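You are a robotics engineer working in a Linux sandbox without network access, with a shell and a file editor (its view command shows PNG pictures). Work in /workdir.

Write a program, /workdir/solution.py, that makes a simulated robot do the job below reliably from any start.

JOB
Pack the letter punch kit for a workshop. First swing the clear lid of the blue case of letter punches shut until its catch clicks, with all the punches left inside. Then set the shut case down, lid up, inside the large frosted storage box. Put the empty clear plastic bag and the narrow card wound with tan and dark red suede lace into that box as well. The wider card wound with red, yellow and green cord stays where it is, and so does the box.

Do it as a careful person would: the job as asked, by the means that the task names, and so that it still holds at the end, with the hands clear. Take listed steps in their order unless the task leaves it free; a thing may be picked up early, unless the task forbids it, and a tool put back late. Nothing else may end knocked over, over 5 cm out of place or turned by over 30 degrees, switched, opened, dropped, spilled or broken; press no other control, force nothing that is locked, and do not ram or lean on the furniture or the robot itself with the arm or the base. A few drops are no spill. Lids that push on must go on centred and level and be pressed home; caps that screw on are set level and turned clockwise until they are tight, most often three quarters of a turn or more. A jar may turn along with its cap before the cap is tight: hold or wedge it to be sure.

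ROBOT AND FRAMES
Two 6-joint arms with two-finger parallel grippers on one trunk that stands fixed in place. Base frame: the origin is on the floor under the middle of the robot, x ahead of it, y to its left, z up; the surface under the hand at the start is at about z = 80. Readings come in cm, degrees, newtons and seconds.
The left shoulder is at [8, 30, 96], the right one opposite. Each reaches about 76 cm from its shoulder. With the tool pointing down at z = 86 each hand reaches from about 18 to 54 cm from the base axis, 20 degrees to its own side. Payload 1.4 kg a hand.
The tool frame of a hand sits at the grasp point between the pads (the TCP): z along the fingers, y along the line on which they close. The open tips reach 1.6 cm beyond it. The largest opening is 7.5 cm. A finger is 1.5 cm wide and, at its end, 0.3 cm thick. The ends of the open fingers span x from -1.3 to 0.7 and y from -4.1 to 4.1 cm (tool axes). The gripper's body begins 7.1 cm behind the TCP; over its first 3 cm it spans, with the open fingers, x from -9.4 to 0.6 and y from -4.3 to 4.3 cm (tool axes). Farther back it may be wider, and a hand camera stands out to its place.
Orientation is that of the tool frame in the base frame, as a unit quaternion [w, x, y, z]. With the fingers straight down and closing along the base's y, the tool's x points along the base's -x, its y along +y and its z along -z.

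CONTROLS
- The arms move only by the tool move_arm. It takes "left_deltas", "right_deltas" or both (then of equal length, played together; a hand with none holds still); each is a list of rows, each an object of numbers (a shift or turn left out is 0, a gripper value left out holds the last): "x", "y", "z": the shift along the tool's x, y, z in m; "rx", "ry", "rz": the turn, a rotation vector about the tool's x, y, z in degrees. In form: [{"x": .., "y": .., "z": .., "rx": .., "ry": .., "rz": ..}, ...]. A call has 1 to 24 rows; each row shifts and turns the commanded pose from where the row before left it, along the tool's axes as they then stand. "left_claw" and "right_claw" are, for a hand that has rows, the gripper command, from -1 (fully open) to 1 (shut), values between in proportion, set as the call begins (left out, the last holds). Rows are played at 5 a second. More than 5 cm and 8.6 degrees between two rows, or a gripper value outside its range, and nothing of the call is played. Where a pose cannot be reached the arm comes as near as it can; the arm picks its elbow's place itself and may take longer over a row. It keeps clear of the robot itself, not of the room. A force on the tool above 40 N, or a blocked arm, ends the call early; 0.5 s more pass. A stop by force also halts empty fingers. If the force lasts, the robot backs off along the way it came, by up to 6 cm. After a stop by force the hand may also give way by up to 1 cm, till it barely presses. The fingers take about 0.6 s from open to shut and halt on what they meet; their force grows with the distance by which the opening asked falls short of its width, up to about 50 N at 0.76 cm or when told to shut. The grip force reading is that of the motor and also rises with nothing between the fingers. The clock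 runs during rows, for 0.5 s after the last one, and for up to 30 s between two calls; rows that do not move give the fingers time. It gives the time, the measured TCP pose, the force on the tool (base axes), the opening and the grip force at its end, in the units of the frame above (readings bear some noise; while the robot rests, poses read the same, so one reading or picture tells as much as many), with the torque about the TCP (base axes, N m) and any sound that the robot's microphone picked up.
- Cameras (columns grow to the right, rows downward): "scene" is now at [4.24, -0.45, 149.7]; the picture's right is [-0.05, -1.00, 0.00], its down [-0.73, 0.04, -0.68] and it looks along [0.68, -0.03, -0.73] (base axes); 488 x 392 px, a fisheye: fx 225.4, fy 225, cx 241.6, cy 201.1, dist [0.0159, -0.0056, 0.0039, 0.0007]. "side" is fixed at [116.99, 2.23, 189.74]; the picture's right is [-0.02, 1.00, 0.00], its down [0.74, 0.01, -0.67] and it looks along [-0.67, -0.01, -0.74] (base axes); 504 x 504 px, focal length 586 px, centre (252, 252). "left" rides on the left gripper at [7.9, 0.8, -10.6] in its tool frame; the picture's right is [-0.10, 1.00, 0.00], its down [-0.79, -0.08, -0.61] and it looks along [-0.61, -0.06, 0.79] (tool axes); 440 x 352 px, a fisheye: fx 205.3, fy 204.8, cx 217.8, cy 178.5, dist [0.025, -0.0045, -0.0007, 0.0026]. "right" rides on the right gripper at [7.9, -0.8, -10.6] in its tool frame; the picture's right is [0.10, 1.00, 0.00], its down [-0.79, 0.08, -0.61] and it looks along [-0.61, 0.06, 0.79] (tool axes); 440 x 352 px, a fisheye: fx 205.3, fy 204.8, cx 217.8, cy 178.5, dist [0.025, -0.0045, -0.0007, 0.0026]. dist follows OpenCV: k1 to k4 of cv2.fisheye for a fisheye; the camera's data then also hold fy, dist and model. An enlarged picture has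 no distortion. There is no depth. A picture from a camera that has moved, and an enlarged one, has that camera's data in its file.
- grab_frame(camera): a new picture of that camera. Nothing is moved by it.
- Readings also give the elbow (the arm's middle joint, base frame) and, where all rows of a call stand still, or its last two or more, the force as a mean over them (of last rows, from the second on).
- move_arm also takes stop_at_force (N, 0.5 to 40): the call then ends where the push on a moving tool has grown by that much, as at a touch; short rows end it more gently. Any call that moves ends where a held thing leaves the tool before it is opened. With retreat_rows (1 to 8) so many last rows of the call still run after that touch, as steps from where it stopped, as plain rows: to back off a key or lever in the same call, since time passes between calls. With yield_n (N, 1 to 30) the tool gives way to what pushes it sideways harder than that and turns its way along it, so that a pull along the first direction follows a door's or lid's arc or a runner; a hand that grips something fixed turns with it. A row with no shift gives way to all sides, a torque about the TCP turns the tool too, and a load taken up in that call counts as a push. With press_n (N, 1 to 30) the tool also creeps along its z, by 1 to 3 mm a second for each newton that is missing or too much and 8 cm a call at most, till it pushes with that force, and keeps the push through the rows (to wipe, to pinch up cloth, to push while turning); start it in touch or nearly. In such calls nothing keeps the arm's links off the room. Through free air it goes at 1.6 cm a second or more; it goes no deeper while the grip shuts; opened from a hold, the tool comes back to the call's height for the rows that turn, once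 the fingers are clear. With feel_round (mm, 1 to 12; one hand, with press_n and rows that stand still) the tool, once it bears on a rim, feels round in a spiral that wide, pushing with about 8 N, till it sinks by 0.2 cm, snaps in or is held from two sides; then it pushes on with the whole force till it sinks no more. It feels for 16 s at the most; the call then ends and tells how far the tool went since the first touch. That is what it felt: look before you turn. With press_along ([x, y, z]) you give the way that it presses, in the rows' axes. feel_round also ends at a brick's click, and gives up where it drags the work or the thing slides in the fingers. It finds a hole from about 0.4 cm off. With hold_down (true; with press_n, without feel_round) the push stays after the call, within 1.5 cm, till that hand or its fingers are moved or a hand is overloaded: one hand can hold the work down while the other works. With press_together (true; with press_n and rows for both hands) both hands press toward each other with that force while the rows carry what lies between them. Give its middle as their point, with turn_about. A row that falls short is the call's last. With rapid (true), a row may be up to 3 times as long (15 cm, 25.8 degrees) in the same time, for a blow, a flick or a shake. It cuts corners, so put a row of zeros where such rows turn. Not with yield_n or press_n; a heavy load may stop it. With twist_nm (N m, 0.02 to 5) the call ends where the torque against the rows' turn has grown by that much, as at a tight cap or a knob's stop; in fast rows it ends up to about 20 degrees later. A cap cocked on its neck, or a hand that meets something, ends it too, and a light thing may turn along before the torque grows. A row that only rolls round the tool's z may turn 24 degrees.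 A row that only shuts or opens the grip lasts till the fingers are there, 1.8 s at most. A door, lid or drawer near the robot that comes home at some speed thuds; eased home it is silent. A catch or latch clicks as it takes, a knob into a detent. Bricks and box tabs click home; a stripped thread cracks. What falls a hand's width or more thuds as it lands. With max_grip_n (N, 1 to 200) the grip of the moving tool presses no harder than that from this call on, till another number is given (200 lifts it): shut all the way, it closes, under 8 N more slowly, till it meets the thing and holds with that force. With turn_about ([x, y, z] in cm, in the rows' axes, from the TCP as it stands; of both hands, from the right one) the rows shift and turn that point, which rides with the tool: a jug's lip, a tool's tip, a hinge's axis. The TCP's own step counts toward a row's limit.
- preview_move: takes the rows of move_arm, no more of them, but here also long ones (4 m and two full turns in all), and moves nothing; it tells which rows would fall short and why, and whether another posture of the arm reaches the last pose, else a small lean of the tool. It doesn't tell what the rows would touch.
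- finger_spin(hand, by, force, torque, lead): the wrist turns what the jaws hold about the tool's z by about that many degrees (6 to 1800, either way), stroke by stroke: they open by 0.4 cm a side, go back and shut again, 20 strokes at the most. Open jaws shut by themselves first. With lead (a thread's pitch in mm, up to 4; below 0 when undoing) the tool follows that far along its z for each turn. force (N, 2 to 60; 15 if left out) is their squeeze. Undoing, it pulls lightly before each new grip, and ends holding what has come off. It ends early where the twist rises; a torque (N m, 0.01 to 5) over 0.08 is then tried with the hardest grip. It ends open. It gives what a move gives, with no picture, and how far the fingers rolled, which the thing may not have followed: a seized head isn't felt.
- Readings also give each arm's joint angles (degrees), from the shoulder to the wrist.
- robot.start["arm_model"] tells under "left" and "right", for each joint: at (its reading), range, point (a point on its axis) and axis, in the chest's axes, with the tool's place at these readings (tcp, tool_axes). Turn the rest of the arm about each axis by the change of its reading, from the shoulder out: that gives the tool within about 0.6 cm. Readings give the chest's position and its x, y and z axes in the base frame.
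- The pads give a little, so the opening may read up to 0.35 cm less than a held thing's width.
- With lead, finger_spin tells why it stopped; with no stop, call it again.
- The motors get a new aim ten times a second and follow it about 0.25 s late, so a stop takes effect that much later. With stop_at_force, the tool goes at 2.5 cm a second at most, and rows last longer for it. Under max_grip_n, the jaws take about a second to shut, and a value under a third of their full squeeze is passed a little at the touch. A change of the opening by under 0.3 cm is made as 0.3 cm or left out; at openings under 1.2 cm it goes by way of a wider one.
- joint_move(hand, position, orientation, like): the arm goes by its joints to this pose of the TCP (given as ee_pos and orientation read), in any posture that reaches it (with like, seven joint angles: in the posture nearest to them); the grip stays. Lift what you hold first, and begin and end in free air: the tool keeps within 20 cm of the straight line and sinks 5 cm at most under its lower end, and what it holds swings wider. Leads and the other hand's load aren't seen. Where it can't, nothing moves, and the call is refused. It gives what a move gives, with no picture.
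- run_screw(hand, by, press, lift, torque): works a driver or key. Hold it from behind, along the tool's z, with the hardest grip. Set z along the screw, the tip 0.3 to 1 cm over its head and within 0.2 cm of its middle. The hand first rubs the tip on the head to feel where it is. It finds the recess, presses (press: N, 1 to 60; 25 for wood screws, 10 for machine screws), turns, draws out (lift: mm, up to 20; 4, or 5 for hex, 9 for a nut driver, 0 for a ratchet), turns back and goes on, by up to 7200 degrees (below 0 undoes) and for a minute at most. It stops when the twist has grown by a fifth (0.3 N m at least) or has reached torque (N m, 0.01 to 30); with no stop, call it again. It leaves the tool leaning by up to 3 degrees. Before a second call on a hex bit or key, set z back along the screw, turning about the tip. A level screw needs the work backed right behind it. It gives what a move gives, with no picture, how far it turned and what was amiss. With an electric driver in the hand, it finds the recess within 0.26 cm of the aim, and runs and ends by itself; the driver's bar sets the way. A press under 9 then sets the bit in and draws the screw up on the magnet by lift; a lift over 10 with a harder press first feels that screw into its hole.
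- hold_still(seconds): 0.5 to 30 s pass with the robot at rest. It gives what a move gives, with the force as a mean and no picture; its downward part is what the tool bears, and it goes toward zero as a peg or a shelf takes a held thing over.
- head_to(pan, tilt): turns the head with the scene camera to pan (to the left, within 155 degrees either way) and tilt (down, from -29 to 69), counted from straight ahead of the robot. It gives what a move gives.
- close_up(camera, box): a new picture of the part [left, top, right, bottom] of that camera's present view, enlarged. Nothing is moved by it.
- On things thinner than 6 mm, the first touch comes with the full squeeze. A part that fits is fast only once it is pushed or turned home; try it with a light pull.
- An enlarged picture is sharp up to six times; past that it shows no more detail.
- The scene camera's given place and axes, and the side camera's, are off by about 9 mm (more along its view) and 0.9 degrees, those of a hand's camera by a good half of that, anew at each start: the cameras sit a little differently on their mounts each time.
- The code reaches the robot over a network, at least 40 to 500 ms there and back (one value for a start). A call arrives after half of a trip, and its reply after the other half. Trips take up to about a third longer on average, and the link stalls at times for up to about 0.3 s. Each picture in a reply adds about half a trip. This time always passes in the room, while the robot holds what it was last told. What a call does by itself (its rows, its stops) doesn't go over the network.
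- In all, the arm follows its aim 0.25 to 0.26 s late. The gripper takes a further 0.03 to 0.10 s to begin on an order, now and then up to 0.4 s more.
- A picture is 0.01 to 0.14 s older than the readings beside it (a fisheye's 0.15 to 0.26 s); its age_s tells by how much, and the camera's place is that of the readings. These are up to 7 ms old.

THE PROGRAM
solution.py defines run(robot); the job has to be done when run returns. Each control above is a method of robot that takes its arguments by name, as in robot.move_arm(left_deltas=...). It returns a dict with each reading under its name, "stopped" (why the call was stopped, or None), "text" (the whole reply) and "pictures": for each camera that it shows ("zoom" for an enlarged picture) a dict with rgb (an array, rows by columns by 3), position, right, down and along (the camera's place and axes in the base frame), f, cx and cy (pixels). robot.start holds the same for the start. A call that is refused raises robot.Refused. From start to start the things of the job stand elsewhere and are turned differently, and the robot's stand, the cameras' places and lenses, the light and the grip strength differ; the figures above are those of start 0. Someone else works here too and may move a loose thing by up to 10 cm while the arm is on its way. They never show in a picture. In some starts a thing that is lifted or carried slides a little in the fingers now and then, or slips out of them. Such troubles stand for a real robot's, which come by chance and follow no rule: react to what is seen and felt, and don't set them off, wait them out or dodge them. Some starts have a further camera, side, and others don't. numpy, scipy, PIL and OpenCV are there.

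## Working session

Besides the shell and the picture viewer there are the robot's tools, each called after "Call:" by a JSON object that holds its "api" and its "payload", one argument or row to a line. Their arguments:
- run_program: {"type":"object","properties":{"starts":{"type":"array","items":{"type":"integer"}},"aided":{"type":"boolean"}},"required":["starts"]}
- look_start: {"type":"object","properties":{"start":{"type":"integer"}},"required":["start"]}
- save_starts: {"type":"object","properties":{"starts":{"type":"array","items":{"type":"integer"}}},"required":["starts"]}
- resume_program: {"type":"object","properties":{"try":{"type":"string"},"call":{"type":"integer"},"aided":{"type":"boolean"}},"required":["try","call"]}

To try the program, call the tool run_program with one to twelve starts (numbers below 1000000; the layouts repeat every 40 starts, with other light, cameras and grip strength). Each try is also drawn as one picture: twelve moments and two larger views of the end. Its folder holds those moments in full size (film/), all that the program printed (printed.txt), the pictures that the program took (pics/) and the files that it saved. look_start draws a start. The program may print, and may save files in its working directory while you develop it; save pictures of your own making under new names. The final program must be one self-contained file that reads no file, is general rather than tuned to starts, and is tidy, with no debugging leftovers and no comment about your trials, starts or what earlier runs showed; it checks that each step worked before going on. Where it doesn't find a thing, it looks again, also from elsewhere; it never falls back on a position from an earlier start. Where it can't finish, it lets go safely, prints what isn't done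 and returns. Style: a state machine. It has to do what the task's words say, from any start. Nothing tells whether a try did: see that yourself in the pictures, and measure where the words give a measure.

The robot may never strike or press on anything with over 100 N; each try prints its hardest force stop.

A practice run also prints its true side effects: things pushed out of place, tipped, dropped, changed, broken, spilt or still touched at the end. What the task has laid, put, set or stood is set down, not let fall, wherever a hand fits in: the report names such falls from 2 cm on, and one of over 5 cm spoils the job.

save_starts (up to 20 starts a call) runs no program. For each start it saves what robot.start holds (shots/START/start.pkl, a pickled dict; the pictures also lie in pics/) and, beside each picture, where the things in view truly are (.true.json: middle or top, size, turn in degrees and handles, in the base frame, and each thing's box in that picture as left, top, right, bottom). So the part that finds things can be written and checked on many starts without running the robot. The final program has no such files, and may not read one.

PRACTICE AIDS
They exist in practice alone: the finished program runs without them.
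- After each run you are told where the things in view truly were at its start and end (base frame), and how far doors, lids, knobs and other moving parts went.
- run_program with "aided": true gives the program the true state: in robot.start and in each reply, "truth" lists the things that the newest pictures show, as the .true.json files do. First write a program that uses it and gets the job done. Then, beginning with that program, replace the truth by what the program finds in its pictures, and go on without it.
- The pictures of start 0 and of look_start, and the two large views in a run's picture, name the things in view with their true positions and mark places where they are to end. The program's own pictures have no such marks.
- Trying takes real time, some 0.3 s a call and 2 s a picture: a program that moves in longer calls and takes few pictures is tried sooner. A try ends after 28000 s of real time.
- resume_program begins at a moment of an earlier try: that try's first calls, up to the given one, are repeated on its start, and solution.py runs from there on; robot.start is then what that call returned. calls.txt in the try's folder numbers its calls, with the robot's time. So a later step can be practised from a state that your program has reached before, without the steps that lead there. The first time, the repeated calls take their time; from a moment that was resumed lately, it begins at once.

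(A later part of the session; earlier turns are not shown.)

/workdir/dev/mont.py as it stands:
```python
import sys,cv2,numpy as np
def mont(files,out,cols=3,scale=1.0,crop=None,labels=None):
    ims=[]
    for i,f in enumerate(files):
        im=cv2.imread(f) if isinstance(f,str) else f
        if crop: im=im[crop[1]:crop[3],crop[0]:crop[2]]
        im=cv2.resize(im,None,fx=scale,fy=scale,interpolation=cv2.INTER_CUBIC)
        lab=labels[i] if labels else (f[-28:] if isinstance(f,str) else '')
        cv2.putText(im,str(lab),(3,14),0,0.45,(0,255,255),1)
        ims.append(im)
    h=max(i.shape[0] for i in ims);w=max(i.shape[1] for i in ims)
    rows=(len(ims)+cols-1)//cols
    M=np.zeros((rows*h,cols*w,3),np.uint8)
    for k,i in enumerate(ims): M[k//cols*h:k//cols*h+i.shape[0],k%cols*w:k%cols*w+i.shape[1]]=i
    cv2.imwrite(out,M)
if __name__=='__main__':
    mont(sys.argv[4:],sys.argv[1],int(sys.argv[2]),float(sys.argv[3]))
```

View /workdir/view/a.png

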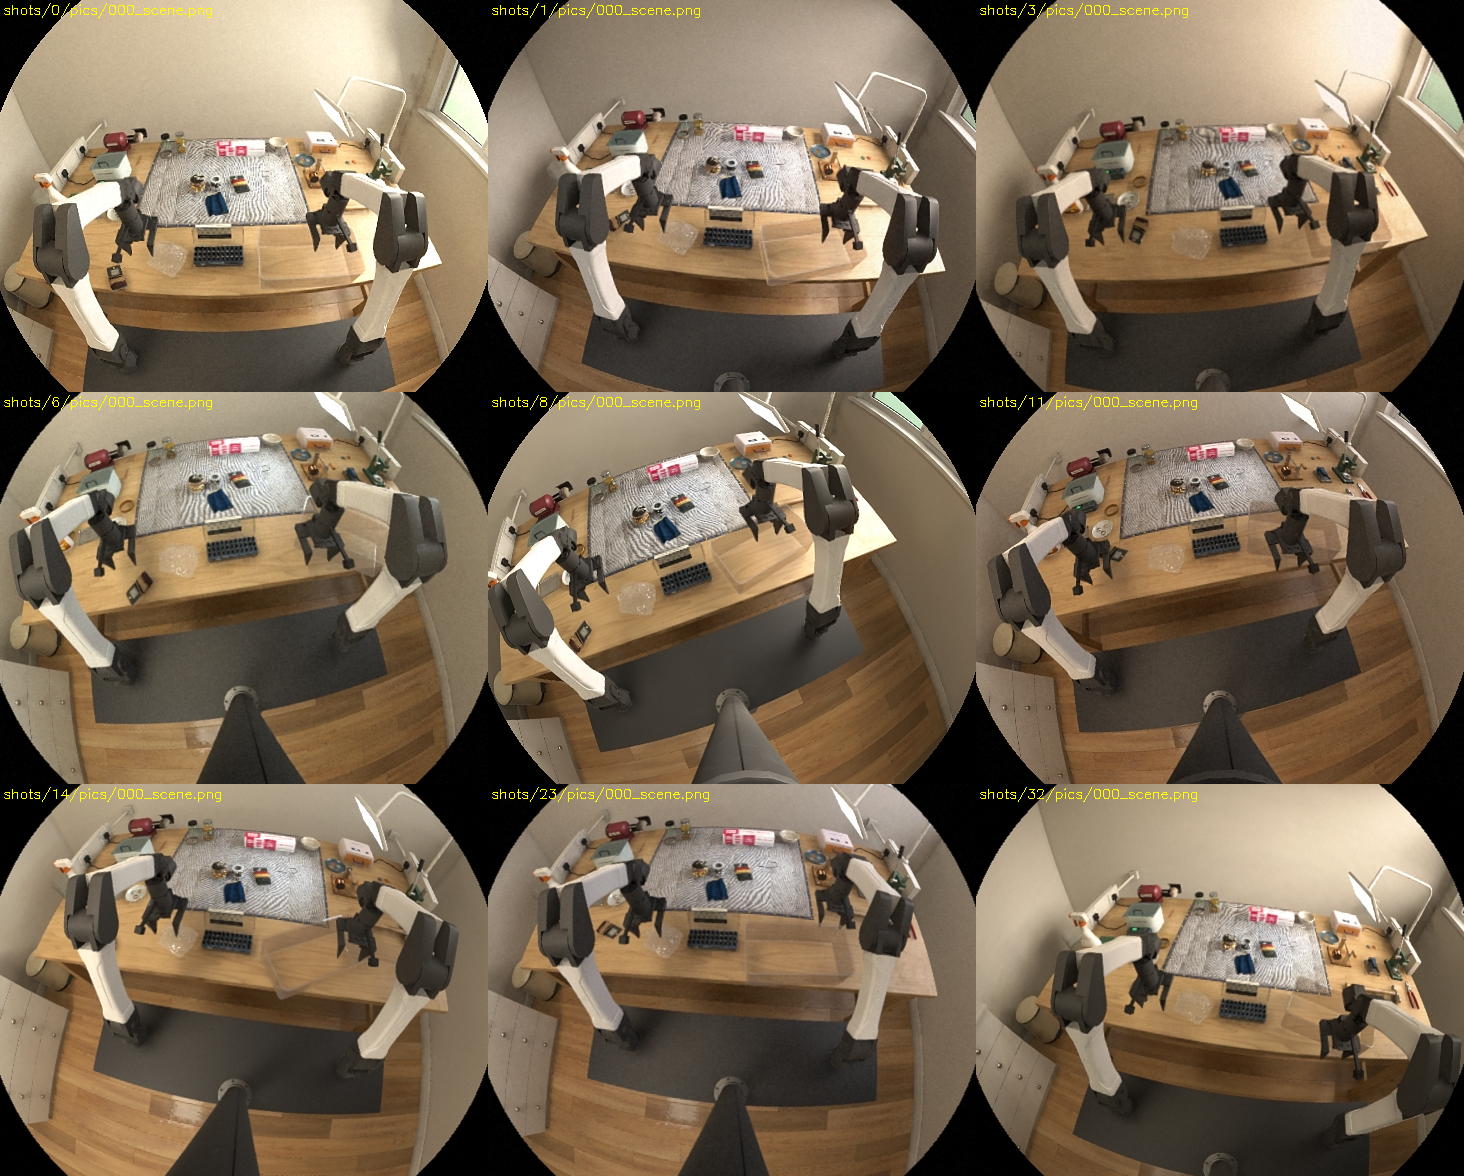

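View /workdir/view/b.png

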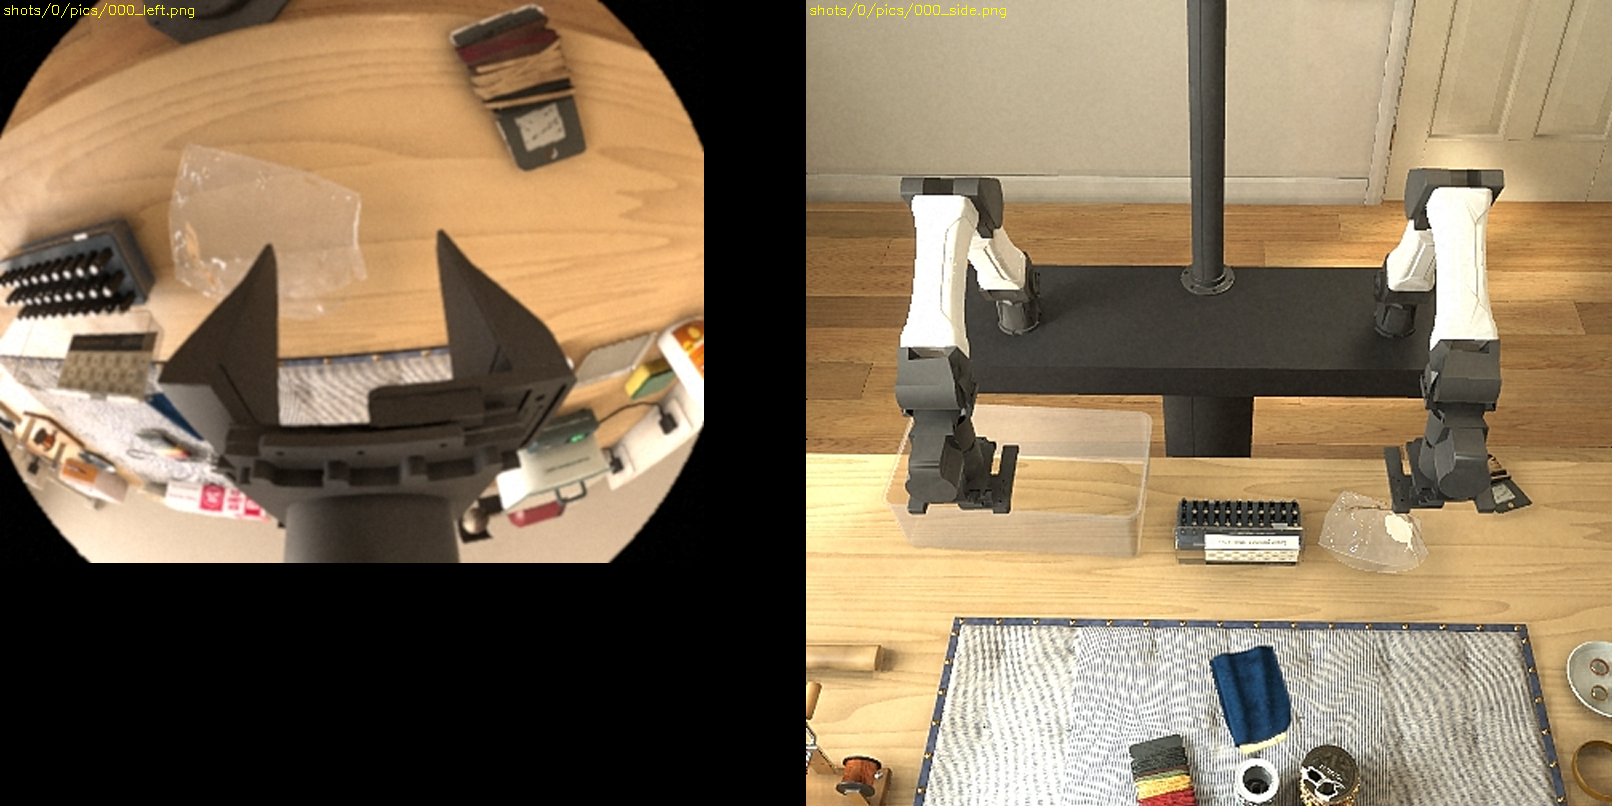

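```bash
cd /workdir; cat > dev/summ.py <<'E'
import json,pickle,glob,os,sys
for s in range(40):
    if not os.path.exists(f'shots/{s}/start.pkl'): continue
    d=pickle.load(open(f'shots/{s}/start.pkl','rb'))
    T={}
    for f in glob.glob(f'shots/{s}/pics/*.true.json'):
        for t in json.load(open(f))['things']:
            if t['name']=='letter punch' or 'top' in t: continue
            T[t['name']]=t
    c=T['letter punch case'];b=T['frosted storage box'];k=T['suede lace card'];g=T['clear cord bag']
    p=d['pictures']
    print(s,'case',c['centre'][:2],'box',b['centre'][:2],(b['yaw']%180)-90,'card',k['centre'][:2],k['yaw'],'R',round(d['right_ee_pos'][0]),round(d['right_ee_pos'][2]),'sc',p['scene']['rgb'].shape[:2],round(p['scene']['f']),p['scene']['position'].round(0),'h',p['left']['rgb'].shape[:2],round(p['left']['f']))
E
python3 dev/summ.py
cat > solution.py <<'E'
import numpy as np, cv2
def run(robot):
    r=robot.start
    def save(n,p): cv2.imwrite(n+'.png',p['rgb'][:,:,::-1]); print(n,{k:v for k,v in p.items() if k!='rgb'},p['rgb'].shape)
    r=robot.close_up(camera='scene',box=[180,210,260,280]); save('z1',r['pictures']['zoom']); print(r['text'])
    r=robot.close_up(camera='scene',box=[130,220,210,290]); save('z2',r['pictures']['zoom'])
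    r=robot.close_up(camera='scene',box=[240,190,390,310]); save('z3',r['pictures']['zoom'])
    r=robot.close_up(camera='side',box=[220,290,330,370]); save('z4',r['pictures']['zoom'])
    r=robot.close_up(camera='left',box=[0,110,130,270]); save('z5',r['pictures']['zoom'])
    r=robot.close_up(camera='left',box=[260,0,390,130]); save('z6',r['pictures']['zoom'])
    r=robot.close_up(camera='left',box=[90,70,250,220]); save('z7',r['pictures']['zoom'])
    r=robot.move_arm(left_deltas=[{'z':-0.04}]*3,right_deltas=[{'z':-0.04}]*3); print(r['text']); print(r.keys(), r['pictures'].keys())
    r=robot.head_to(pan=0,tilt=60); print(r['text']); print(r.keys(), r['pictures'].keys())
    r=robot.preview_move(left_deltas=[{'y':-0.5}]); print(r)
    r=robot.grab_frame(camera='left'); print(r['text'], r.keys())
    r=robot.hold_still(seconds=0.5); print(r['text'], r.keys())
E
```

```text
0 case [42.3, 5.0] box [37.9, -24.3] -3.0 card [33.9, 41.3] -62.0 R 40 89 sc (392, 488) 225 [  4.  -0. 150.] h (352, 440) 205
1 case [42.3, 5.0] box [37.9, -22.9] 12.0 card [46.4, 49.2] -132.0 R 40 88 sc (392, 488) 225 [  4.   1. 149.] h (352, 440) 205
2 case [42.3, 5.0] box [40.8, -27.8] -1.0 card [44.3, 43.9] -1.0 R 40 88 sc (392, 488) 225 [  1.  -2. 147.] h (352, 440) 205
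3 case [42.3, -15.0] box [37.8, -55.5] -5.0 card [48.9, 23.7] 69.0 R 40 88 sc (392, 488) 225 [  5.  -1. 149.] h (352, 440) 205
4 case [42.3, 5.0] box [38.6, -25.6] 18.0 card [50.0, 43.0] 178.0 R 40 88 sc (392, 488) 225 [  1.   2. 147.] h (352, 440) 205
5 case [42.3, 5.0] box [39.5, -27.2] 16.0 card [38.3, 45.8] -118.0 R 40 88 sc (392, 488) 225 [  4.  -1. 150.] h (352, 440) 205
6 case [42.3, -5.0] box [40.1, -44.4] -31.0 card [34.4, 28.0] 37.0 R 31 88 sc (392, 488) 225 [  1.  -1. 147.] h (352, 440) 205
7 case [42.3, 5.0] box [37.7, -22.8] 4.0 card [47.9, 49.5] -175.0 R 40 89 sc (392, 488) 225 [  4.  -1. 150.] h (352, 440) 205
8 case [37.3, 0.0] box [37.5, -28.4] 13.0 card [31.4, 43.2] -143.0 R 40 89 sc (392, 488) 225 [  1.  -2. 147.] h (352, 440) 205
9 case [37.3, 5.0] box [36.4, -28.3] 6.0 card [31.6, 43.2] 54.0 R 40 89 sc (392, 488) 225 [  1.   2. 147.] h (352, 440) 205
10 case [47.3, 0.0] box [45.6, -38.7] 11.0 card [39.1, 42.3] 70.0 R 40 88 sc (392, 488) 225 [  4.  -1. 150.] h (352, 440) 205
11 case [47.3, -10.0] box [45.4, -38.2] -19.0 card [54.6, 29.3] 149.0 R 31 88 sc (392, 488) 225 [  2.  -1. 147.] h (352, 440) 205
12 case [42.3, 0.0] box [39.7, -29.2] -2.0 card [47.8, 36.0] -115.0 R 40 88 sc (392, 488) 225 [  1.  -0. 147.] h (352, 440) 205
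13 case [37.3, 10.0] box [37.5, -20.0] 0.0 card [28.5, 49.0] 155.0 R 40 89 sc (392, 488) 225 [  2.   2. 147.] h (352, 440) 205
14 case [42.3, 10.0] box [39.9, -19.5] 29.0 card [35.1, 55.6] 104.0 R 40 89 sc (392, 488) 225 [  1.   1. 147.] h (352, 440) 205
15 case [37.3, 0.0] box [37.5, -30.0] 0.0 card [37.6, 36.9] -47.0 R 40 88 sc (392, 488) 225 [  2.  -1. 148.] h (352, 440) 205
16 case [42.3, 5.0] box [38.0, -22.7] 2.0 card [50.4, 46.6] -74.0 R 40 89 sc (392, 488) 225 [  1.   0. 147.] h (352, 440) 205
17 case [47.3, 0.0] box [44.9, -30.1] 0.0 card [39.2, 44.2] 96.0 R 40 88 sc (392, 488) 225 [  5.  -0. 151.] h (352, 440) 205
18 case [37.3, 0.0] box [39.9, -30.1] 0.0 card [46.3, 36.8] 76.0 R 40 87 sc (392, 488) 225 [  1.  -0. 147.] h (352, 440) 205
19 case [42.3, 5.0] box [39.5, -32.8] -16.0 card [40.9, 52.4] -171.0 R 40 89 sc (392, 488) 225 [  2.   1. 147.] h (352, 440) 205
20 case [47.3, -10.0] box [45.4, -47.5] -16.0 card [40.9, 33.6] -180.0 R 31 88 sc (392, 488) 225 [  1.  -1. 147.] h (352, 440) 205
21 case [47.3, 5.0] box [49.3, -28.9] -11.0 card [42.5, 35.2] -88.0 R 31 88 sc (392, 488) 225 [  3.  -1. 148.] h (352, 440) 205
22 case [42.3, -15.0] box [39.5, -51.9] 12.0 card [47.3, 22.2] -61.0 R 31 88 sc (392, 488) 225 [  4.  -3. 150.] h (352, 440) 205
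23 case [42.3, 10.0] box [37.2, -17.5] 4.0 card [46.8, 52.7] 156.0 R 50 87 sc (392, 488) 225 [  1.   1. 147.] h (352, 440) 205
24 case [42.3, 5.0] box [39.0, -28.8] -19.0 card [45.8, 43.9] -146.0 R 40 88 sc (392, 488) 225 [  1.   1. 147.] h (352, 440) 205
25 case [42.3, 10.0] box [42.5, -27.1] 13.0 card [47.3, 50.3] 50.0 R 40 88 sc (392, 488) 225 [  3.  -2. 148.] h (352, 440) 205
27 case [42.3, 5.0] box [40.6, -32.1] -15.0 card [44.3, 46.1] 115.0 R 40 88 sc (392, 488) 225 [  3.  -1. 148.] h (352, 440) 205
28 case [42.3, -15.0] box [40.5, -53.9] 18.0 card [48.3, 20.7] 85.0 R 40 89 sc (392, 488) 225 [  2.   0. 148.] h (352, 440) 205
29 case [42.3, 0.0] box [45.1, -43.3] -5.0 card [35.3, 44.9] 172.0 R 31 88 sc (392, 488) 225 [  1.  -1. 147.] h (352, 440) 205
30 case [47.3, 0.0] box [45.2, -38.2] 7.0 card [50.1, 43.1] 21.0 R 40 88 sc (392, 488) 225 [  4.   0. 150.] h (352, 440) 205
31 case [37.3, 5.0] box [38.0, -23.5] -12.0 card [39.0, 43.8] -159.0 R 31 89 sc (392, 488) 225 [  4.  -1. 150.] h (352, 440) 205
32 case [47.3, 0.0] box [46.9, -31.8] -19.0 card [50.8, 41.1] 105.0 R 30 88 sc (392, 488) 225 [  4.   1. 149.] h (352, 440) 205
33 case [37.3, 10.0] box [37.9, -26.0] 9.0 card [36.4, 40.7] -85.0 R 40 89 sc (392, 488) 225 [  4.  -2. 149.] h (352, 440) 205
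34 case [42.3, 5.0] box [39.3, -31.4] 13.0 card [40.5, 50.1] 49.0 R 40 88 sc (392, 488) 225 [  1.   1. 147.] h (352, 440) 205
35 case [37.3, 0.0] box [36.9, -27.8] 11.0 card [39.6, 31.5] -101.0 R 40 89 sc (392, 488) 225 [  2.   0. 148.] h (352, 440) 205
36 case [42.3, 5.0] box [45.2, -26.4] 5.0 card [37.9, 49.1] -125.0 R 40 88 sc (392, 488) 225 [  4.   1. 150.] h (352, 440) 205
37 case [42.3, 5.0] box [37.2, -22.7] 4.0 card [48.4, 50.3] -80.0 R 40 89 sc (392, 488) 225 [  4.  -2. 150.] h (352, 440) 205
38 case [47.3, 0.0] box [48.7, -32.0] -7.0 card [43.7, 38.8] -39.0 R 31 88 sc (392, 488) 225 [  4.   1. 150.] h (352, 440) 205
39 case [42.3, 5.0] box [39.8, -25.3] 2.0 card [37.9, 48.1] -123.0 R 40 89 sc (392, 488) 225 [  2.  -0. 147.] h (352, 440) 205
```

Call:
{"api": "run_program", "payload": {
  "starts": [0],
  "aided": true
}}

```text
start 0: the program ran to its end; ended at 6 s after 12 calls; force stops 0; side effects: none; picture: runs/003_start0/film.png
truly, at the start (base frame, cm): punch case lid middle [49.1, 5.0, 85.7], turned to 105.0 degrees (shut 0.0, open 105.0); letter punch case middle [42.3, 5.0, 81.4], turned -90.0 degrees; frosted storage box top [37.9, -24.3, 80.3], turned -93.0 degrees; clear cord bag middle [42.5, 24.0, 81.2]; frosted storage box middle [37.9, -24.3, 85.2], turned -93.0 degrees; suede lace card middle [33.9, 41.3, 81.2], turned -62.0 degrees; letter punch middle [40.5, 12.5, 82.6], turned -90.0 degrees; letter punch middle [42.5, 12.5, 82.6], turned -90.0 degrees; letter punch middle [44.5, 12.5, 82.6], turned -90.0 degrees; letter punch middle [40.5, 11.0, 82.6], turned -90.0 degrees; letter punch middle [42.5, 11.0, 82.6], turned -90.0 degrees; letter punch middle [44.5, 11.0, 82.6], turned -90.0 degrees; letter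 punch middle [40.5, 9.5, 82.6], turned -90.0 degrees; letter punch middle [42.5, 9.5, 82.6], turned -90.0 degrees; letter punch middle [44.5, 9.5, 82.6], turned -90.0 degrees; letter punch middle [40.5, 8.0, 82.6], turned -90.0 degrees
truly, at the end (base frame, cm): punch case lid middle [49.1, 5.0, 85.7], turned to 105.0 degrees (shut 0.0, open 105.0); letter punch case middle [42.3, 5.0, 81.4], turned -90.0 degrees; frosted storage box top [37.9, -24.3, 80.3], turned -93.0 degrees; clear cord bag middle [42.5, 24.0, 81.2]; frosted storage box middle [37.9, -24.3, 85.2], turned -93.0 degrees; suede lace card middle [33.9, 41.3, 81.2], turned -62.0 degrees; letter punch middle [40.5, 12.5, 82.6], turned -90.0 degrees; letter punch middle [42.5, 12.5, 82.6], turned -90.0 degrees; letter punch middle [44.5, 12.5, 82.6], turned -90.0 degrees; letter punch middle [40.5, 11.0, 82.6], turned -90.0 degrees; letter punch middle [42.5, 11.0, 82.6], turned -90.0 degrees; letter punch middle [44.5, 11.0, 82.6], turned -90.0 degrees; letter punch middle [40.5, 9.5, 82.6], turned -90.0 degrees; letter punch middle [42.5, 9.5, 82.6], turned -90.0 degrees; letter punch middle [44.5, 9.5, 82.6], turned -90.0 degrees; letter punch middle [40.5, 8.0, 82.6], turned -90.0 degrees
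truly, parts that move: punch case lid turns from 0 (shut) to 105 (open) degrees: 105 at the start, 105 to 105 on the way, 105 at the end
ter punch', 'centre': [42.5, 12.5, 82.6], 'size': [0.7, 0.7, 4.7], 'yaw': -90.0, 'tilt': 0, 'foot_top_z': [80.3, 85.0]}, {'name': 'letter punch', 'centre': [44.5, 12.5, 82.6], 'size': [0.7, 0.7, 4.7], 'yaw': -90.0, 'tilt': 0, 'foot_top_z': [80.3, 85.0]}, {'name': 'letter punch', 'centre': [40.5, 11.0, 82.6], 'size': [0.7, 0.7, 4.7], 'yaw': -90.0, 'tilt': 0, 'foot_top_z': [80.3, 85.0]}, {'name': 'letter punch', 'centre': [42.5, 11.0, 82.6], 'size': [0.7, 0.7, 4.7], 'yaw': -90.0, 'tilt': 0, 'foot_top_z': [80.3, 85.0]}, {'name': 'letter punch', 'centre': [44.5, 11.0, 82.6], 'size': [0.7, 0.7, 4.7], 'yaw': -90.0, 'tilt': 0, 'foot_top_z': [80.3, 85.0]}, {'name': 'letter punch', 'centre': [40.5, 9.5, 82.6], 'size': [0.7, 0.7, 4.7], 'yaw': -90.0, 'tilt': 0, 'foot_top_z': [80.3, 85.0]}, {'name': 'letter punch', 'centre': [42.5, 9.5, 82.6], 'size': [0.7, 0.7, 4.7], 'yaw': -90.0, 'tilt': 0, 'foot_top_z': [80.3, 85.0]}, {'name': 'letter punch', 'centre': [44.5, 9.5, 82.6], 'size': [0.7, 0.7, 4.7], 'yaw': -90.0, 'tilt': 0, 'foot_top_z': [80.3, 85.0]}, {'name': 'letter punch', 'centre': [40.5, 8.0, 82.6], 'size': [0.7, 0.7, 4.7], 'yaw': -90.0, 'tilt': 0, 'foot_top_z': [80.3, 85.0]}], 'pictures': {}}
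taken dict_keys(['stopped', 'text', 'taken', 'truth', 'pictures'])
clock: 6.4
left_ee_pos: [39.73, 29.94, 100.38]
left_orientation: [-0.003, 0.005, 1.0, 0.003]
left_ft_force: [-2.2, -0.5, -1.1]
left_mean force: [-1.73, -0.03, -1.5]
left_moment: [0.03, -0.02, 0.04]
left_width: 7.49
left_finger_force: 0.1
left_joint angles: [0.3, 25.7, 0.0, 67.6, 87.0, 90.4, -0.2]
left_elbow: [19.39, 29.89, 119.8]
right_ee_pos: [39.69, -30.08, 100.17]
right_orientation: [0.004, 0.001, 1.0, 0.003]
right_ft_force: [-1.6, -0.2, -1.7]
right_mean force: [-2.18, -0.09, -2.07]
right_moment: [0.02, -0.03, 0.01]
right_width: 7.49
right_finger_force: 0.1
right_joint angles: [-0.2, 24.8, 0.0, 69.2, 85.6, 89.7, -0.1]
right_elbow: [19.09, -30.1, 120.01]
chest position: [-0.0, -0.01, 95.99]
chest axes: [[1.0, 0.0, 0.0], [0.0, 1.0, 0.0], [0.0, 0.0, 1.0]]
head pan, tilt: [-0.1, 60.0] dict_keys(['stopped', 'text', 'clock', 'left_ee_pos', 'left_orientation', 'left_ft_force', 'left_mean force', 'left_moment', 'left_width', 'left_finger_force', 'left_joint angles', 'left_elbow', 'right_ee_pos', 'right_orientation', 'right_ft_force', 'right_mean force', 'right_moment', 'right_width', 'right_finger_force', 'right_joint angles', 'right_elbow', 'chest position', 'chest axes', 'head pan, tilt', 'truth', 'pictures'])
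```

```bash
cd /workdir; ls runs/003_start0 runs/003_start0/pics; cat runs/003_start0/calls.txt; grep -v "^clock\|truth" runs/003_start0/printed.txt | cut -c1-420 | head -70; python3 dev/mont.py view/a.png 3 1.0 runs/003_start0/z{1,2,3,4,5,6,7}.png
```

```text
runs/003_start0:
calls.txt
film
film.png
pics
printed.txt
solution.py
z1.png
z2.png
z3.png
z4.png
z5.png
z6.png
z7.png

runs/003_start0/pics:
000_left.json
000_left.png
000_right.json
000_right.png
000_scene.json
000_scene.png
000_side.json
000_side.png
001_zoom.json
001_zoom.png
002_zoom.json
002_zoom.png
003_zoom.json
003_zoom.png
004_zoom.json
004_zoom.png
005_zoom.json
005_zoom.png
006_zoom.json
006_zoom.png
007_zoom.json
007_zoom.png
011_left.json
011_left.png
1 0.1 s close_up
2 0.4 s close_up
3 0.7 s close_up
4 1.0 s close_up
5 1.3 s close_up
6 1.6 s close_up
7 1.9 s close_up
8 3.3 s move_arm
9 4.7 s head_to
10 4.9 s preview_move
11 5.1 s grab_frame
12 6.4 s hold_still
z1 {'position': array([  4.24,  -0.45, 149.7 ]), 'right': array([-0.0502, -0.9987,  0.    ]), 'down': array([-0.7296,  0.0367, -0.6829]), 'along': array([ 0.682 , -0.0343, -0.7305]), 'f': 1294.5, 'cx': 377.5, 'cy': -24.3, 'age_s': 0.227} (488, 488, 3)
5.74 times; it has an f, cx and cy of its own
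z2 {'position': array([  4.24,  -0.45, 149.7 ]), 'right': array([-0.0502, -0.9987,  0.    ]), 'down': array([-0.7296,  0.0367, -0.6829]), 'along': array([ 0.682 , -0.0343, -0.7305]), 'f': 1139.3, 'cx': 649.2, 'cy': -63.5, 'age_s': 0.24} (488, 488, 3)
z3 {'position': array([  4.24,  -0.45, 149.7 ]), 'right': array([-0.0502, -0.9987,  0.    ]), 'down': array([-0.7296,  0.0367, -0.6829]), 'along': array([ 0.682 , -0.0343, -0.7305]), 'f': 571.5, 'cx': 4.3, 'cy': 82.5, 'age_s': 0.225} (488, 488, 3)
z4 {'position': array([116.99,   2.23, 189.74]), 'right': array([-0.0183,  0.9998,  0.    ]), 'down': array([ 0.7412,  0.0135, -0.6711]), 'along': array([-0.671 , -0.0123, -0.7414]), 'f': 2682.5, 'cx': 146.6, 'cy': -105.4, 'age_s': 0.033} (504, 504, 3)
z5 {'position': array([31.7 , 30.85, 99.33]), 'right': array([0.1081, 0.9942, 0.0068]), 'down': array([ 0.7874, -0.0897,  0.6098]), 'along': array([ 0.6068, -0.0606, -0.7925]), 'f': 305.0, 'cx': 578.3, 'cy': 184.5, 'age_s': 0.213} (440, 440, 3)
z6 {'position': array([31.7 , 30.85, 99.33]), 'right': array([0.1081, 0.9942, 0.0068]), 'down': array([ 0.7874, -0.0897,  0.6098]), 'along': array([ 0.6068, -0.0606, -0.7925]), 'f': 227.7, 'cx': -48.4, 'cy': 488.1, 'age_s': 0.212} (440, 440, 3)
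z7 {'position': array([31.7 , 30.85, 99.33]), 'right': array([0.1081, 0.9942, 0.0068]), 'down': array([ 0.7874, -0.0897,  0.6098]), 'along': array([ 0.6068, -0.0606, -0.7925]), 'f': 455.0, 'cx': 360.7, 'cy': 320.0, 'age_s': 0.231} (440, 440, 3)
left_ee_pos: [39.71, 29.94, 100.36]
left_orientation: [-0.004, 0.004, 1.0, 0.004]
left_ft_force: [-5.3, 0.1, -1.9]
left_moment: [0.0, -0.05, 0.02]
left_width: 7.49
left_finger_force: 0.1
left_joint angles: [0.3, 25.7, 0.0, 67.6, 87.0, 90.4, -0.2]
left_elbow: [19.39, 29.89, 119.8]
right_ee_pos: [39.72, -30.09, 100.14]
right_orientation: [0.004, 0.001, 1.0, 0.003]
right_ft_force: [-3.7, 0.1, -3.8]
right_moment: [-0.01, -0.08, -0.02]
right_width: 7.49
right_finger_force: 0.1
right_joint angles: [-0.2, 24.8, 0.0, 69.3, 85.5, 89.7, -0.1]
right_elbow: [19.09, -30.1, 120.01]
left joints allow a turn about the tool's z of: [120.0, -120.0]
right joints allow a turn about the tool's z of: [120.0, -120.0]
chest position: [-0.0, -0.01, 95.99]
chest axes: [[1.0, 0.0, 0.0], [0.0, 1.0, 0.0], [0.0, 0.0, 1.0]]
head pan, tilt: [-2.9, 46.9]
left_ee_pos: [39.73, 29.94, 100.38]
left_orientation: [-0.003, 0.005, 1.0, 0.003]
left_ft_force: [-1.4, 0.4, -0.8]
left_moment: [0.02, -0.05, 0.02]
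left_width: 7.49
left_finger_force: 0.0
left_joint angles: [0.3, 25.7, 0.0, 67.6, 87.0, 90.4, -0.2]
left_elbow: [19.39, 29.89, 119.8]
right_ee_pos: [39.68, -30.08, 100.17]
right_orientation: [0.004, 0.001, 1.0, 0.003]
right_ft_force: [-1.6, 0.7, -2.2]
right_moment: [0.0, -0.05, 0.03]
right_width: 7.49
right_finger_force: 0.0
right_joint angles: [-0.2, 24.8, 0.0, 69.2, 85.6, 89.7, -0.1]
right_elbow: [19.09, -30.1, 120.01]
chest position: [-0.0, -0.01, 95.99]
chest axes: [[1.0, 0.0, 0.0], [0.0, 1.0, 0.0], [0.0, 0.0, 1.0]]
head pan, tilt: [-0.1, 60.0]
left_ee_pos: [39.73, 29.94, 100.38]
left_orientation: [-0.003, 0.005, 1.0, 0.003]
left_ft_force: [-2.2, -0.5, -1.1]
left_mean force: [-1.73, -0.03, -1.5]
left_moment: [0.03, -0.02, 0.04]
left_width: 7.49
left_finger_force: 0.1
left_joint angles: [0.3, 25.7, 0.0, 67.6, 87.0, 90.4, -0.2]
left_elbow: [19.39, 29.89, 119.8]
right_ee_pos: [39.69, -30.08, 100.17]
right_orientation: [0.004, 0.001, 1.0, 0.003]
right_ft_force: [-1.6, -0.2, -1.7]
right_mean force: [-2.18, -0.09, -2.07]
right_moment: [0.02, -0.03, 0.01]
right_width: 7.49
right_finger_force: 0.1
right_joint angles: [-0.2, 24.8, 0.0, 69.2, 85.6, 89.7, -0.1]
right_elbow: [19.09, -30.1, 120.01]
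chest position: [-0.0, -0.01, 95.99]
chest axes: [[1.0, 0.0, 0.0], [0.0, 1.0, 0.0], [0.0, 0.0, 1.0]]
```

View /workdir/view/a.png

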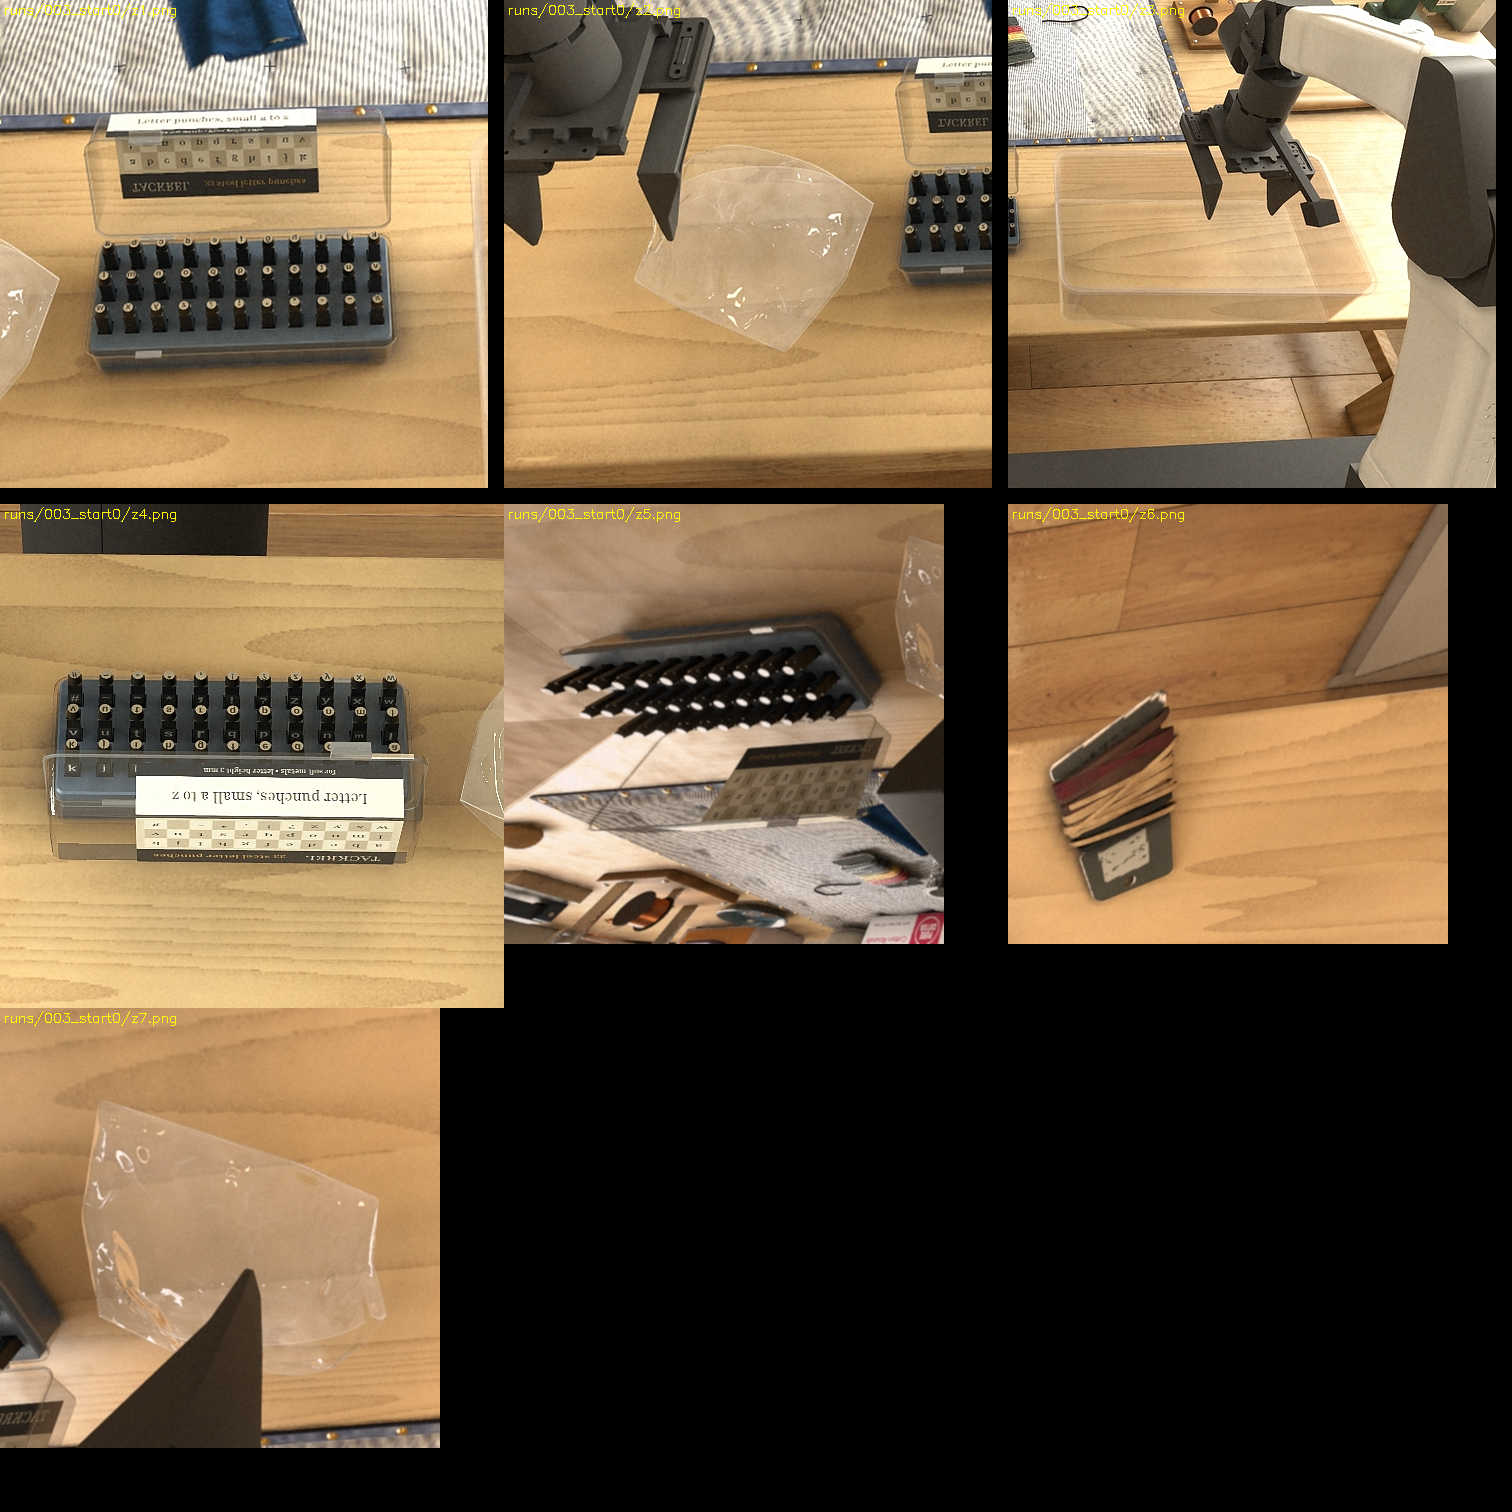

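```bash
cd /workdir
cat > dev/core.py <<'E'
import numpy as np, cv2, json, pickle
from scipy.spatial.transform import Rotation as Rot
def rv(v): return Rot.from_rotvec(np.radians(v)).as_matrix()
def logR(R): return np.degrees(Rot.from_matrix(R).as_rotvec())
def quatR(q): return Rot.from_quat([q[1],q[2],q[3],q[0]]).as_matrix()
DOWN=np.diag([-1.,1.,-1.])
def axrot(a,t):
    K=np.array([[0,-a[2],a[1]],[a[2],0,-a[0]],[-a[1],a[0],0]])
    return np.eye(3)+np.sin(t)*K+(1-np.cos(t))*K@K
class Kin:
    def __init__(s,m,chest=(0,0,96)):
        k=[i for i,a in enumerate(m['axis']) if np.linalg.norm(a)>0.5]; s.k=k
        s.at=np.array(m['at'])[k]; s.lo,s.hi=np.array(m['range'])[k].T
        s.pt=np.array(m['point'])[k]+chest; ax=np.array(m['axis'])[k]; s.ax=ax/np.linalg.norm(ax,axis=1)[:,None]
        s.p0=np.array(m['tcp'])+chest; s.R0=Rot.from_matrix(np.array(m['tool_axes']).T).as_matrix()
    def fk(s,q):
        R=np.eye(3);t=np.zeros(3);A=[];P=[]
        for a,p,d in zip(s.ax,s.pt,np.radians(q-s.at)):
            A.append(R@a);P.append(R@p+t)
            Q=axrot(a,d); t=t+R@(p-Q@p); R=R@Q
        return R@s.p0+t,R@s.R0,np.array(A),np.array(P)
    def ik(s,p,R,q=None,it=40):
        q=s.at.copy() if q is None else np.array(q,float)
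        for _ in range(it):
            pp,RR,A,P=s.fk(q)
            e=np.r_[p-pp,20*Rot.from_matrix(R@RR.T).as_rotvec()]
            if np.linalg.norm(e)<0.02: break
            J=np.vstack([np.cross(A,pp-P).T,20*A.T])
            dq=np.degrees(np.linalg.solve(J.T@J+1.0*np.eye(6),J.T@e))
            q=np.clip(q+dq*min(1,25/np.abs(dq).max()),s.lo,s.hi)
        return q,np.linalg.norm(e)
    def margin(s,q): return np.minimum(q-s.lo,s.hi-q)
def tool(yaw=0,tilt=0,toward=0):
    "fingers down, turned by yaw about the vertical, then leaned by tilt so that they point toward azimuth"
    t=np.radians(toward)
    return rv(tilt*np.array([np.sin(t),-np.cos(t),0]))@rv([0,0,yaw])@DOWN
class Arm:
    def __init__(s,X,h):
        s.X=X;s.h=h;s.kin=Kin(X.robot.start['arm_model'][h]) if 'arm_model' in X.robot.start else None
        s.cp,s.cR=s.p,s.R
    @property
    def p(s): return np.array(s.X.r[s.h+'_ee_pos'])
    @property
    def R(s): return quatR(s.X.r[s.h+'_orientation'])
    @property
    def F(s): return np.array(s.X.r[s.h+'_ft_force'])
    def rows(s,way,step=3.0,ang=7.0):
        rows=[];p,R=s.cp,s.cR
        for tp,tR in way:
            tp=np.array(tp,float); tR=R if tR is None else tR
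            w=logR(R.T@tR); n=max(1,int(np.ceil(max(np.linalg.norm(tp-p)/step,np.linalg.norm(w)/ang))))
            d=(tp-p)/n
            for i in range(n):
                l=R.T@d/100
                rows.append(dict(zip(('x','y','z','rx','ry','rz'),map(float,np.r_[l,w/n]))))
                R=R@rv(w/n);p=p+d
        return rows,p,R
    def path(s,way,step=3.0,ang=7.0,claw=None,still=0,tag='',**kw):
        rows,p,R=s.rows(way,step,ang); rows+= [{}]*still
        for i in range(0,len(rows),24):
            a={s.h+'_deltas':rows[i:i+24]}
            if claw is not None: a[s.h+'_claw']=claw
            s.X.call('move_arm',**a,**kw)
            if s.X.r['stopped']: break
        s.cp,s.cR=p,R
        if s.X.r['stopped']: s.cp,s.cR=s.p,s.R
        s.show(tag)
        return s.X.r['stopped']
    def go(s,p,R=None,**kw): return s.path([(p,R)],**kw)
    def grip(s,claw,n=5,**kw): return s.path([],claw=claw,still=n,**kw)
    def show(s,tag=''):
        r=s.X.r
        ex=[l for l in r['text'].split('\n') if not l.startswith(('left_','right_','chest','head','clock','left joints','right joints','truth'))]
        print(f"[{s.X.n}] {tag} t={r['clock']} {s.h} p={s.p} dp={(s.p-s.cp).round(2)} dR={logR(s.R@s.cR.T).round(1)} F={s.F} w={r[s.h+'_width']} g={r[s.h+'_finger_force']}",r['stopped'] or '',ex or '')
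class Ex:
    def __init__(s,robot):
        s.robot=robot;s.r=robot.start;s.n=0;s.log=[]
        s.L=Arm(s,'left');s.Rt=Arm(s,'right');s.truth=robot.start.get('truth')
    def call(s,name,**kw):
        r=getattr(s.robot,name)(**kw); s.n+=1
        if 'clock' in r: s.r=r
        if r.get('truth'): s.truth=r['truth']
        return r
    def T(s,name):
        for t in s.truth:
            if t['name']==name and 'centre' in t: return t
    def pic(s,cam,name,box=None):
        r=s.call('grab_frame',camera=cam) if box is None else s.call('close_up',camera=cam,box=[int(b) for b in box])
        p=list(r['pictures'].values())[0]
        cv2.imwrite(name+'.png',p['rgb'][:,:,::-1])
        pickle.dump({'pic':p,'read':{k:v for k,v in s.r.items() if k not in('pictures','text')},'truth':r.get('truth')},open(name+'.pkl','wb'))
        return p
    def zoom(s,cam,name,P,half):
        base=s.robot.start['pictures'][cam] if cam=='side' else s.scene
        u=project(base,np.array([P]))[0]
        return s.pic(cam,name,[u[0]-half,u[1]-half,u[0]+half,u[1]+half])
    def tr(s):
        print('   truth:',[(t['name'][:14],t['centre'],t.get('yaw'),t.get('tilt'),t.get('now')) for t in s.truth if 'centre' in t and t['name']!='letter punch'])
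def project(c,P):
    d=(np.asarray(P,float)-c['position'])@np.array([c['right'],c['down'],c['along']]).T
    if c.get('model')=='fisheye':
        r=np.hypot(d[...,0],d[...,1]);th=np.arctan2(r,d[...,2]);k=c['dist']
        td=th*(1+k[0]*th**2+k[1]*th**4+k[2]*th**6+k[3]*th**8)/np.maximum(r,1e-9)
        return np.stack([c['cx']+c['f']*td*d[...,0],c['cy']+c['fy']*td*d[...,1]],-1)
    return np.stack([c['cx']+c['f']*d[...,0]/d[...,2],c['cy']+c['f']*d[...,1]/d[...,2]],-1)
E
cat > dev/reach.py <<'E'
from core import *
d=pickle.load(open('../shots/0/start.pkl','rb'))
K=Kin(d['arm_model']['right'])
print('case grasp with right, closing along x. yaw=+90: camera toward -y ; yaw=-90: camera toward +y')
for c in [(42.3,5),(47.3,5),(42.3,10),(37.3,10),(42.3,-15),(47.3,-10),(37.3,0),(52,10),(38,-24),(38,-55),(49,-29),(45,-47)]:
    for yaw in (90,-90):
        o=[]
        for tilt in (-20,0,10,20,30,40):
            ok=''
            for z in (82.5,93.5):
                q,e=K.ik(np.array([*c,z]),tool(yaw,tilt,90),it=80)
                ok+= f'{K.margin(q).min():3.0f}' if e<0.1 else '  -'
            o.append(f'{tilt}:{ok}')
        print(c,yaw,' | '.join(o))
E
cd dev; python3 reach.py
```

```text
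case grasp with right, closing along x. yaw=+90: camera toward -y ; yaw=-90: camera toward +y
(42.3, 5) 90 -20:  -  - | 0:  -  - | 10: 22  - | 20: 38 12 | 30: 51 29 | 40: 57 43
(42.3, 5) -90 -20:  -  - | 0:  -  - | 10:  -  - | 20:  -  - | 30:  -  - | 40:  -  -
(47.3, 5) 90 -20:  -  - | 0:  -  - | 10:  -  - | 20: 24  - | 30: 41 12 | 40: 55 33
(47.3, 5) -90 -20:  -  - | 0:  -  - | 10:  -  - | 20:  -  - | 30:  -  - | 40:  -  -
(42.3, 10) 90 -20:  -  - | 0:  -  - | 10:  -  - | 20: 28  - | 30: 46 21 | 40: 59 41
(42.3, 10) -90 -20:  -  - | 0:  -  - | 10:  -  - | 20:  -  - | 30:  -  - | 40:  -  -
(37.3, 10) 90 -20:  -  - | 0:  -  - | 10: 21  - | 20: 40 14 | 30: 55 33 | 40: 62 49
(37.3, 10) -90 -20:  -  - | 0:  -  - | 10:  -  - | 20:  -  - | 30:  -  - | 40:  -  -
(42.3, -15) 90 -20: 22  1 | 0: 36 14 | 10: 42 19 | 20: 47 24 | 30: 46 28 | 40: 43 32
(42.3, -15) -90 -20:  2  2 | 0: 12 12 | 10: 16 16 | 20: 19 19 | 30: 23 23 | 40: 26 26
(47.3, -10) 90 -20:  -  - | 0: 23  - | 10: 32  8 | 20: 39 16 | 30: 46 23 | 40: 50 30
(47.3, -10) -90 -20:  -  - | 0:  7  7 | 10: 11 11 | 20: 13 13 | 30: 16 16 | 40: 17 17
(37.3, 0) 90 -20:  -  - | 0: 27  3 | 10: 39 16 | 20: 50 28 | 30: 61 39 | 40: 57 50
(37.3, 0) -90 -20:  -  - | 0:  -  - | 10:  -  - | 20:  -  - | 30:  -  - | 40:  -  -
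(52, 10) 90 -20:  -  - | 0:  -  - | 10:  -  - | 20:  -  - | 30:  -  - | 40:  -  -
(52, 10) -90 -20:  -  - | 0:  -  - | 10:  -  - | 20:  -  - | 30:  -  - | 40:  -  -
(38, -24) 90 -20: 37 15 | 0: 45 21 | 10: 41 23 | 20: 36 24 | 30: 31 23 | 40: 25 22
(38, -24) -90 -20: 14 14 | 0: 25 22 | 10: 30 24 | 20: 35 25 | 30: 40 25 | 40: 46 24
(38, -55) 90 -20:  1  1 | 0:  -  - | 10:  -  - | 20:  -  - | 30:  -  - | 40:  -  -
(38, -55) -90 -20: 51 29 | 0: 32 10 | 10: 22  - | 20: 10  - | 30:  -  - | 40:  -  -
(49, -29) 90 -20: 29  8 | 0: 33 10 | 10: 31 10 | 20: 27  9 | 30: 23  8 | 40: 17  4
(49, -29) -90 -20: 24  8 | 0: 33 11 | 10: 33 11 | 20: 31 10 | 30: 28  8 | 40: 24  5
(45, -47) 90 -20: 17 17 | 0: 10 10 | 10:  6  6 | 20:  1  - | 30:  -  - | 40:  -  -
(45, -47) -90 -20: 43 21 | 0: 31  8 | 10: 23  0 | 20: 14  - | 30:  3  - | 40:  -  -
```

```bash
cd /workdir; cat > dev/mk.sh <<'E'
#!/bin/bash
cat /workdir/dev/core.py "$@" > /workdir/solution.py; python3 -m py_compile /workdir/solution.py
E
chmod +x dev/mk.sh
cat > dev/e1.py <<'E'
def run(robot):
    X=Ex(robot);L,R=X.L,X.Rt
    for i in range(3): L.grip(-1,n=2,tag='zero')
    L.go(L.cp+[0,0,8],tag='up'); R.go(R.cp+[0,0,9],tag='up')
    for i in range(2): L.grip(-1,n=2,tag='zero')
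    L.go(L.cp+[0.2,0,0],tag='small');L.go(L.cp+[0.2,0,0],tag='small');L.go(L.cp+[0.2,0,0],tag='small')
    X.call('head_to',pan=0,tilt=60); X.scene=X.pic('scene','s0')
    # gripper from the side
    L.go([40,18,100],tool(-90,60,-90),tag='show')
    X.zoom('scene','g1',L.p-L.R[:,2]*6,45); X.zoom('side','g2',L.p-L.R[:,2]*6,80)
    L.go([40,18,100],tool(-90,60,-90)@rv([0,0,-90]),tag='show')
    X.zoom('scene','g3',L.p-L.R[:,2]*6,45); X.zoom('side','g4',L.p-L.R[:,2]*6,80)
    L.grip(1,tag='shut'); X.zoom('scene','g5',L.p-L.R[:,2]*6,45); X.pic('left','g6',[150,90,290,230])
    L.grip(-1,tag='open'); X.pic('left','g7',[120,90,320,290])
    # case from its end
    L.go([42.3,21,86],tool(-90,40,-90),tag='end'); X.pic('left','g8'); X.pic('left','g9',[150,130,290,270])
E
dev/mk.sh dev/e1.py
```

```text
(no output)
```

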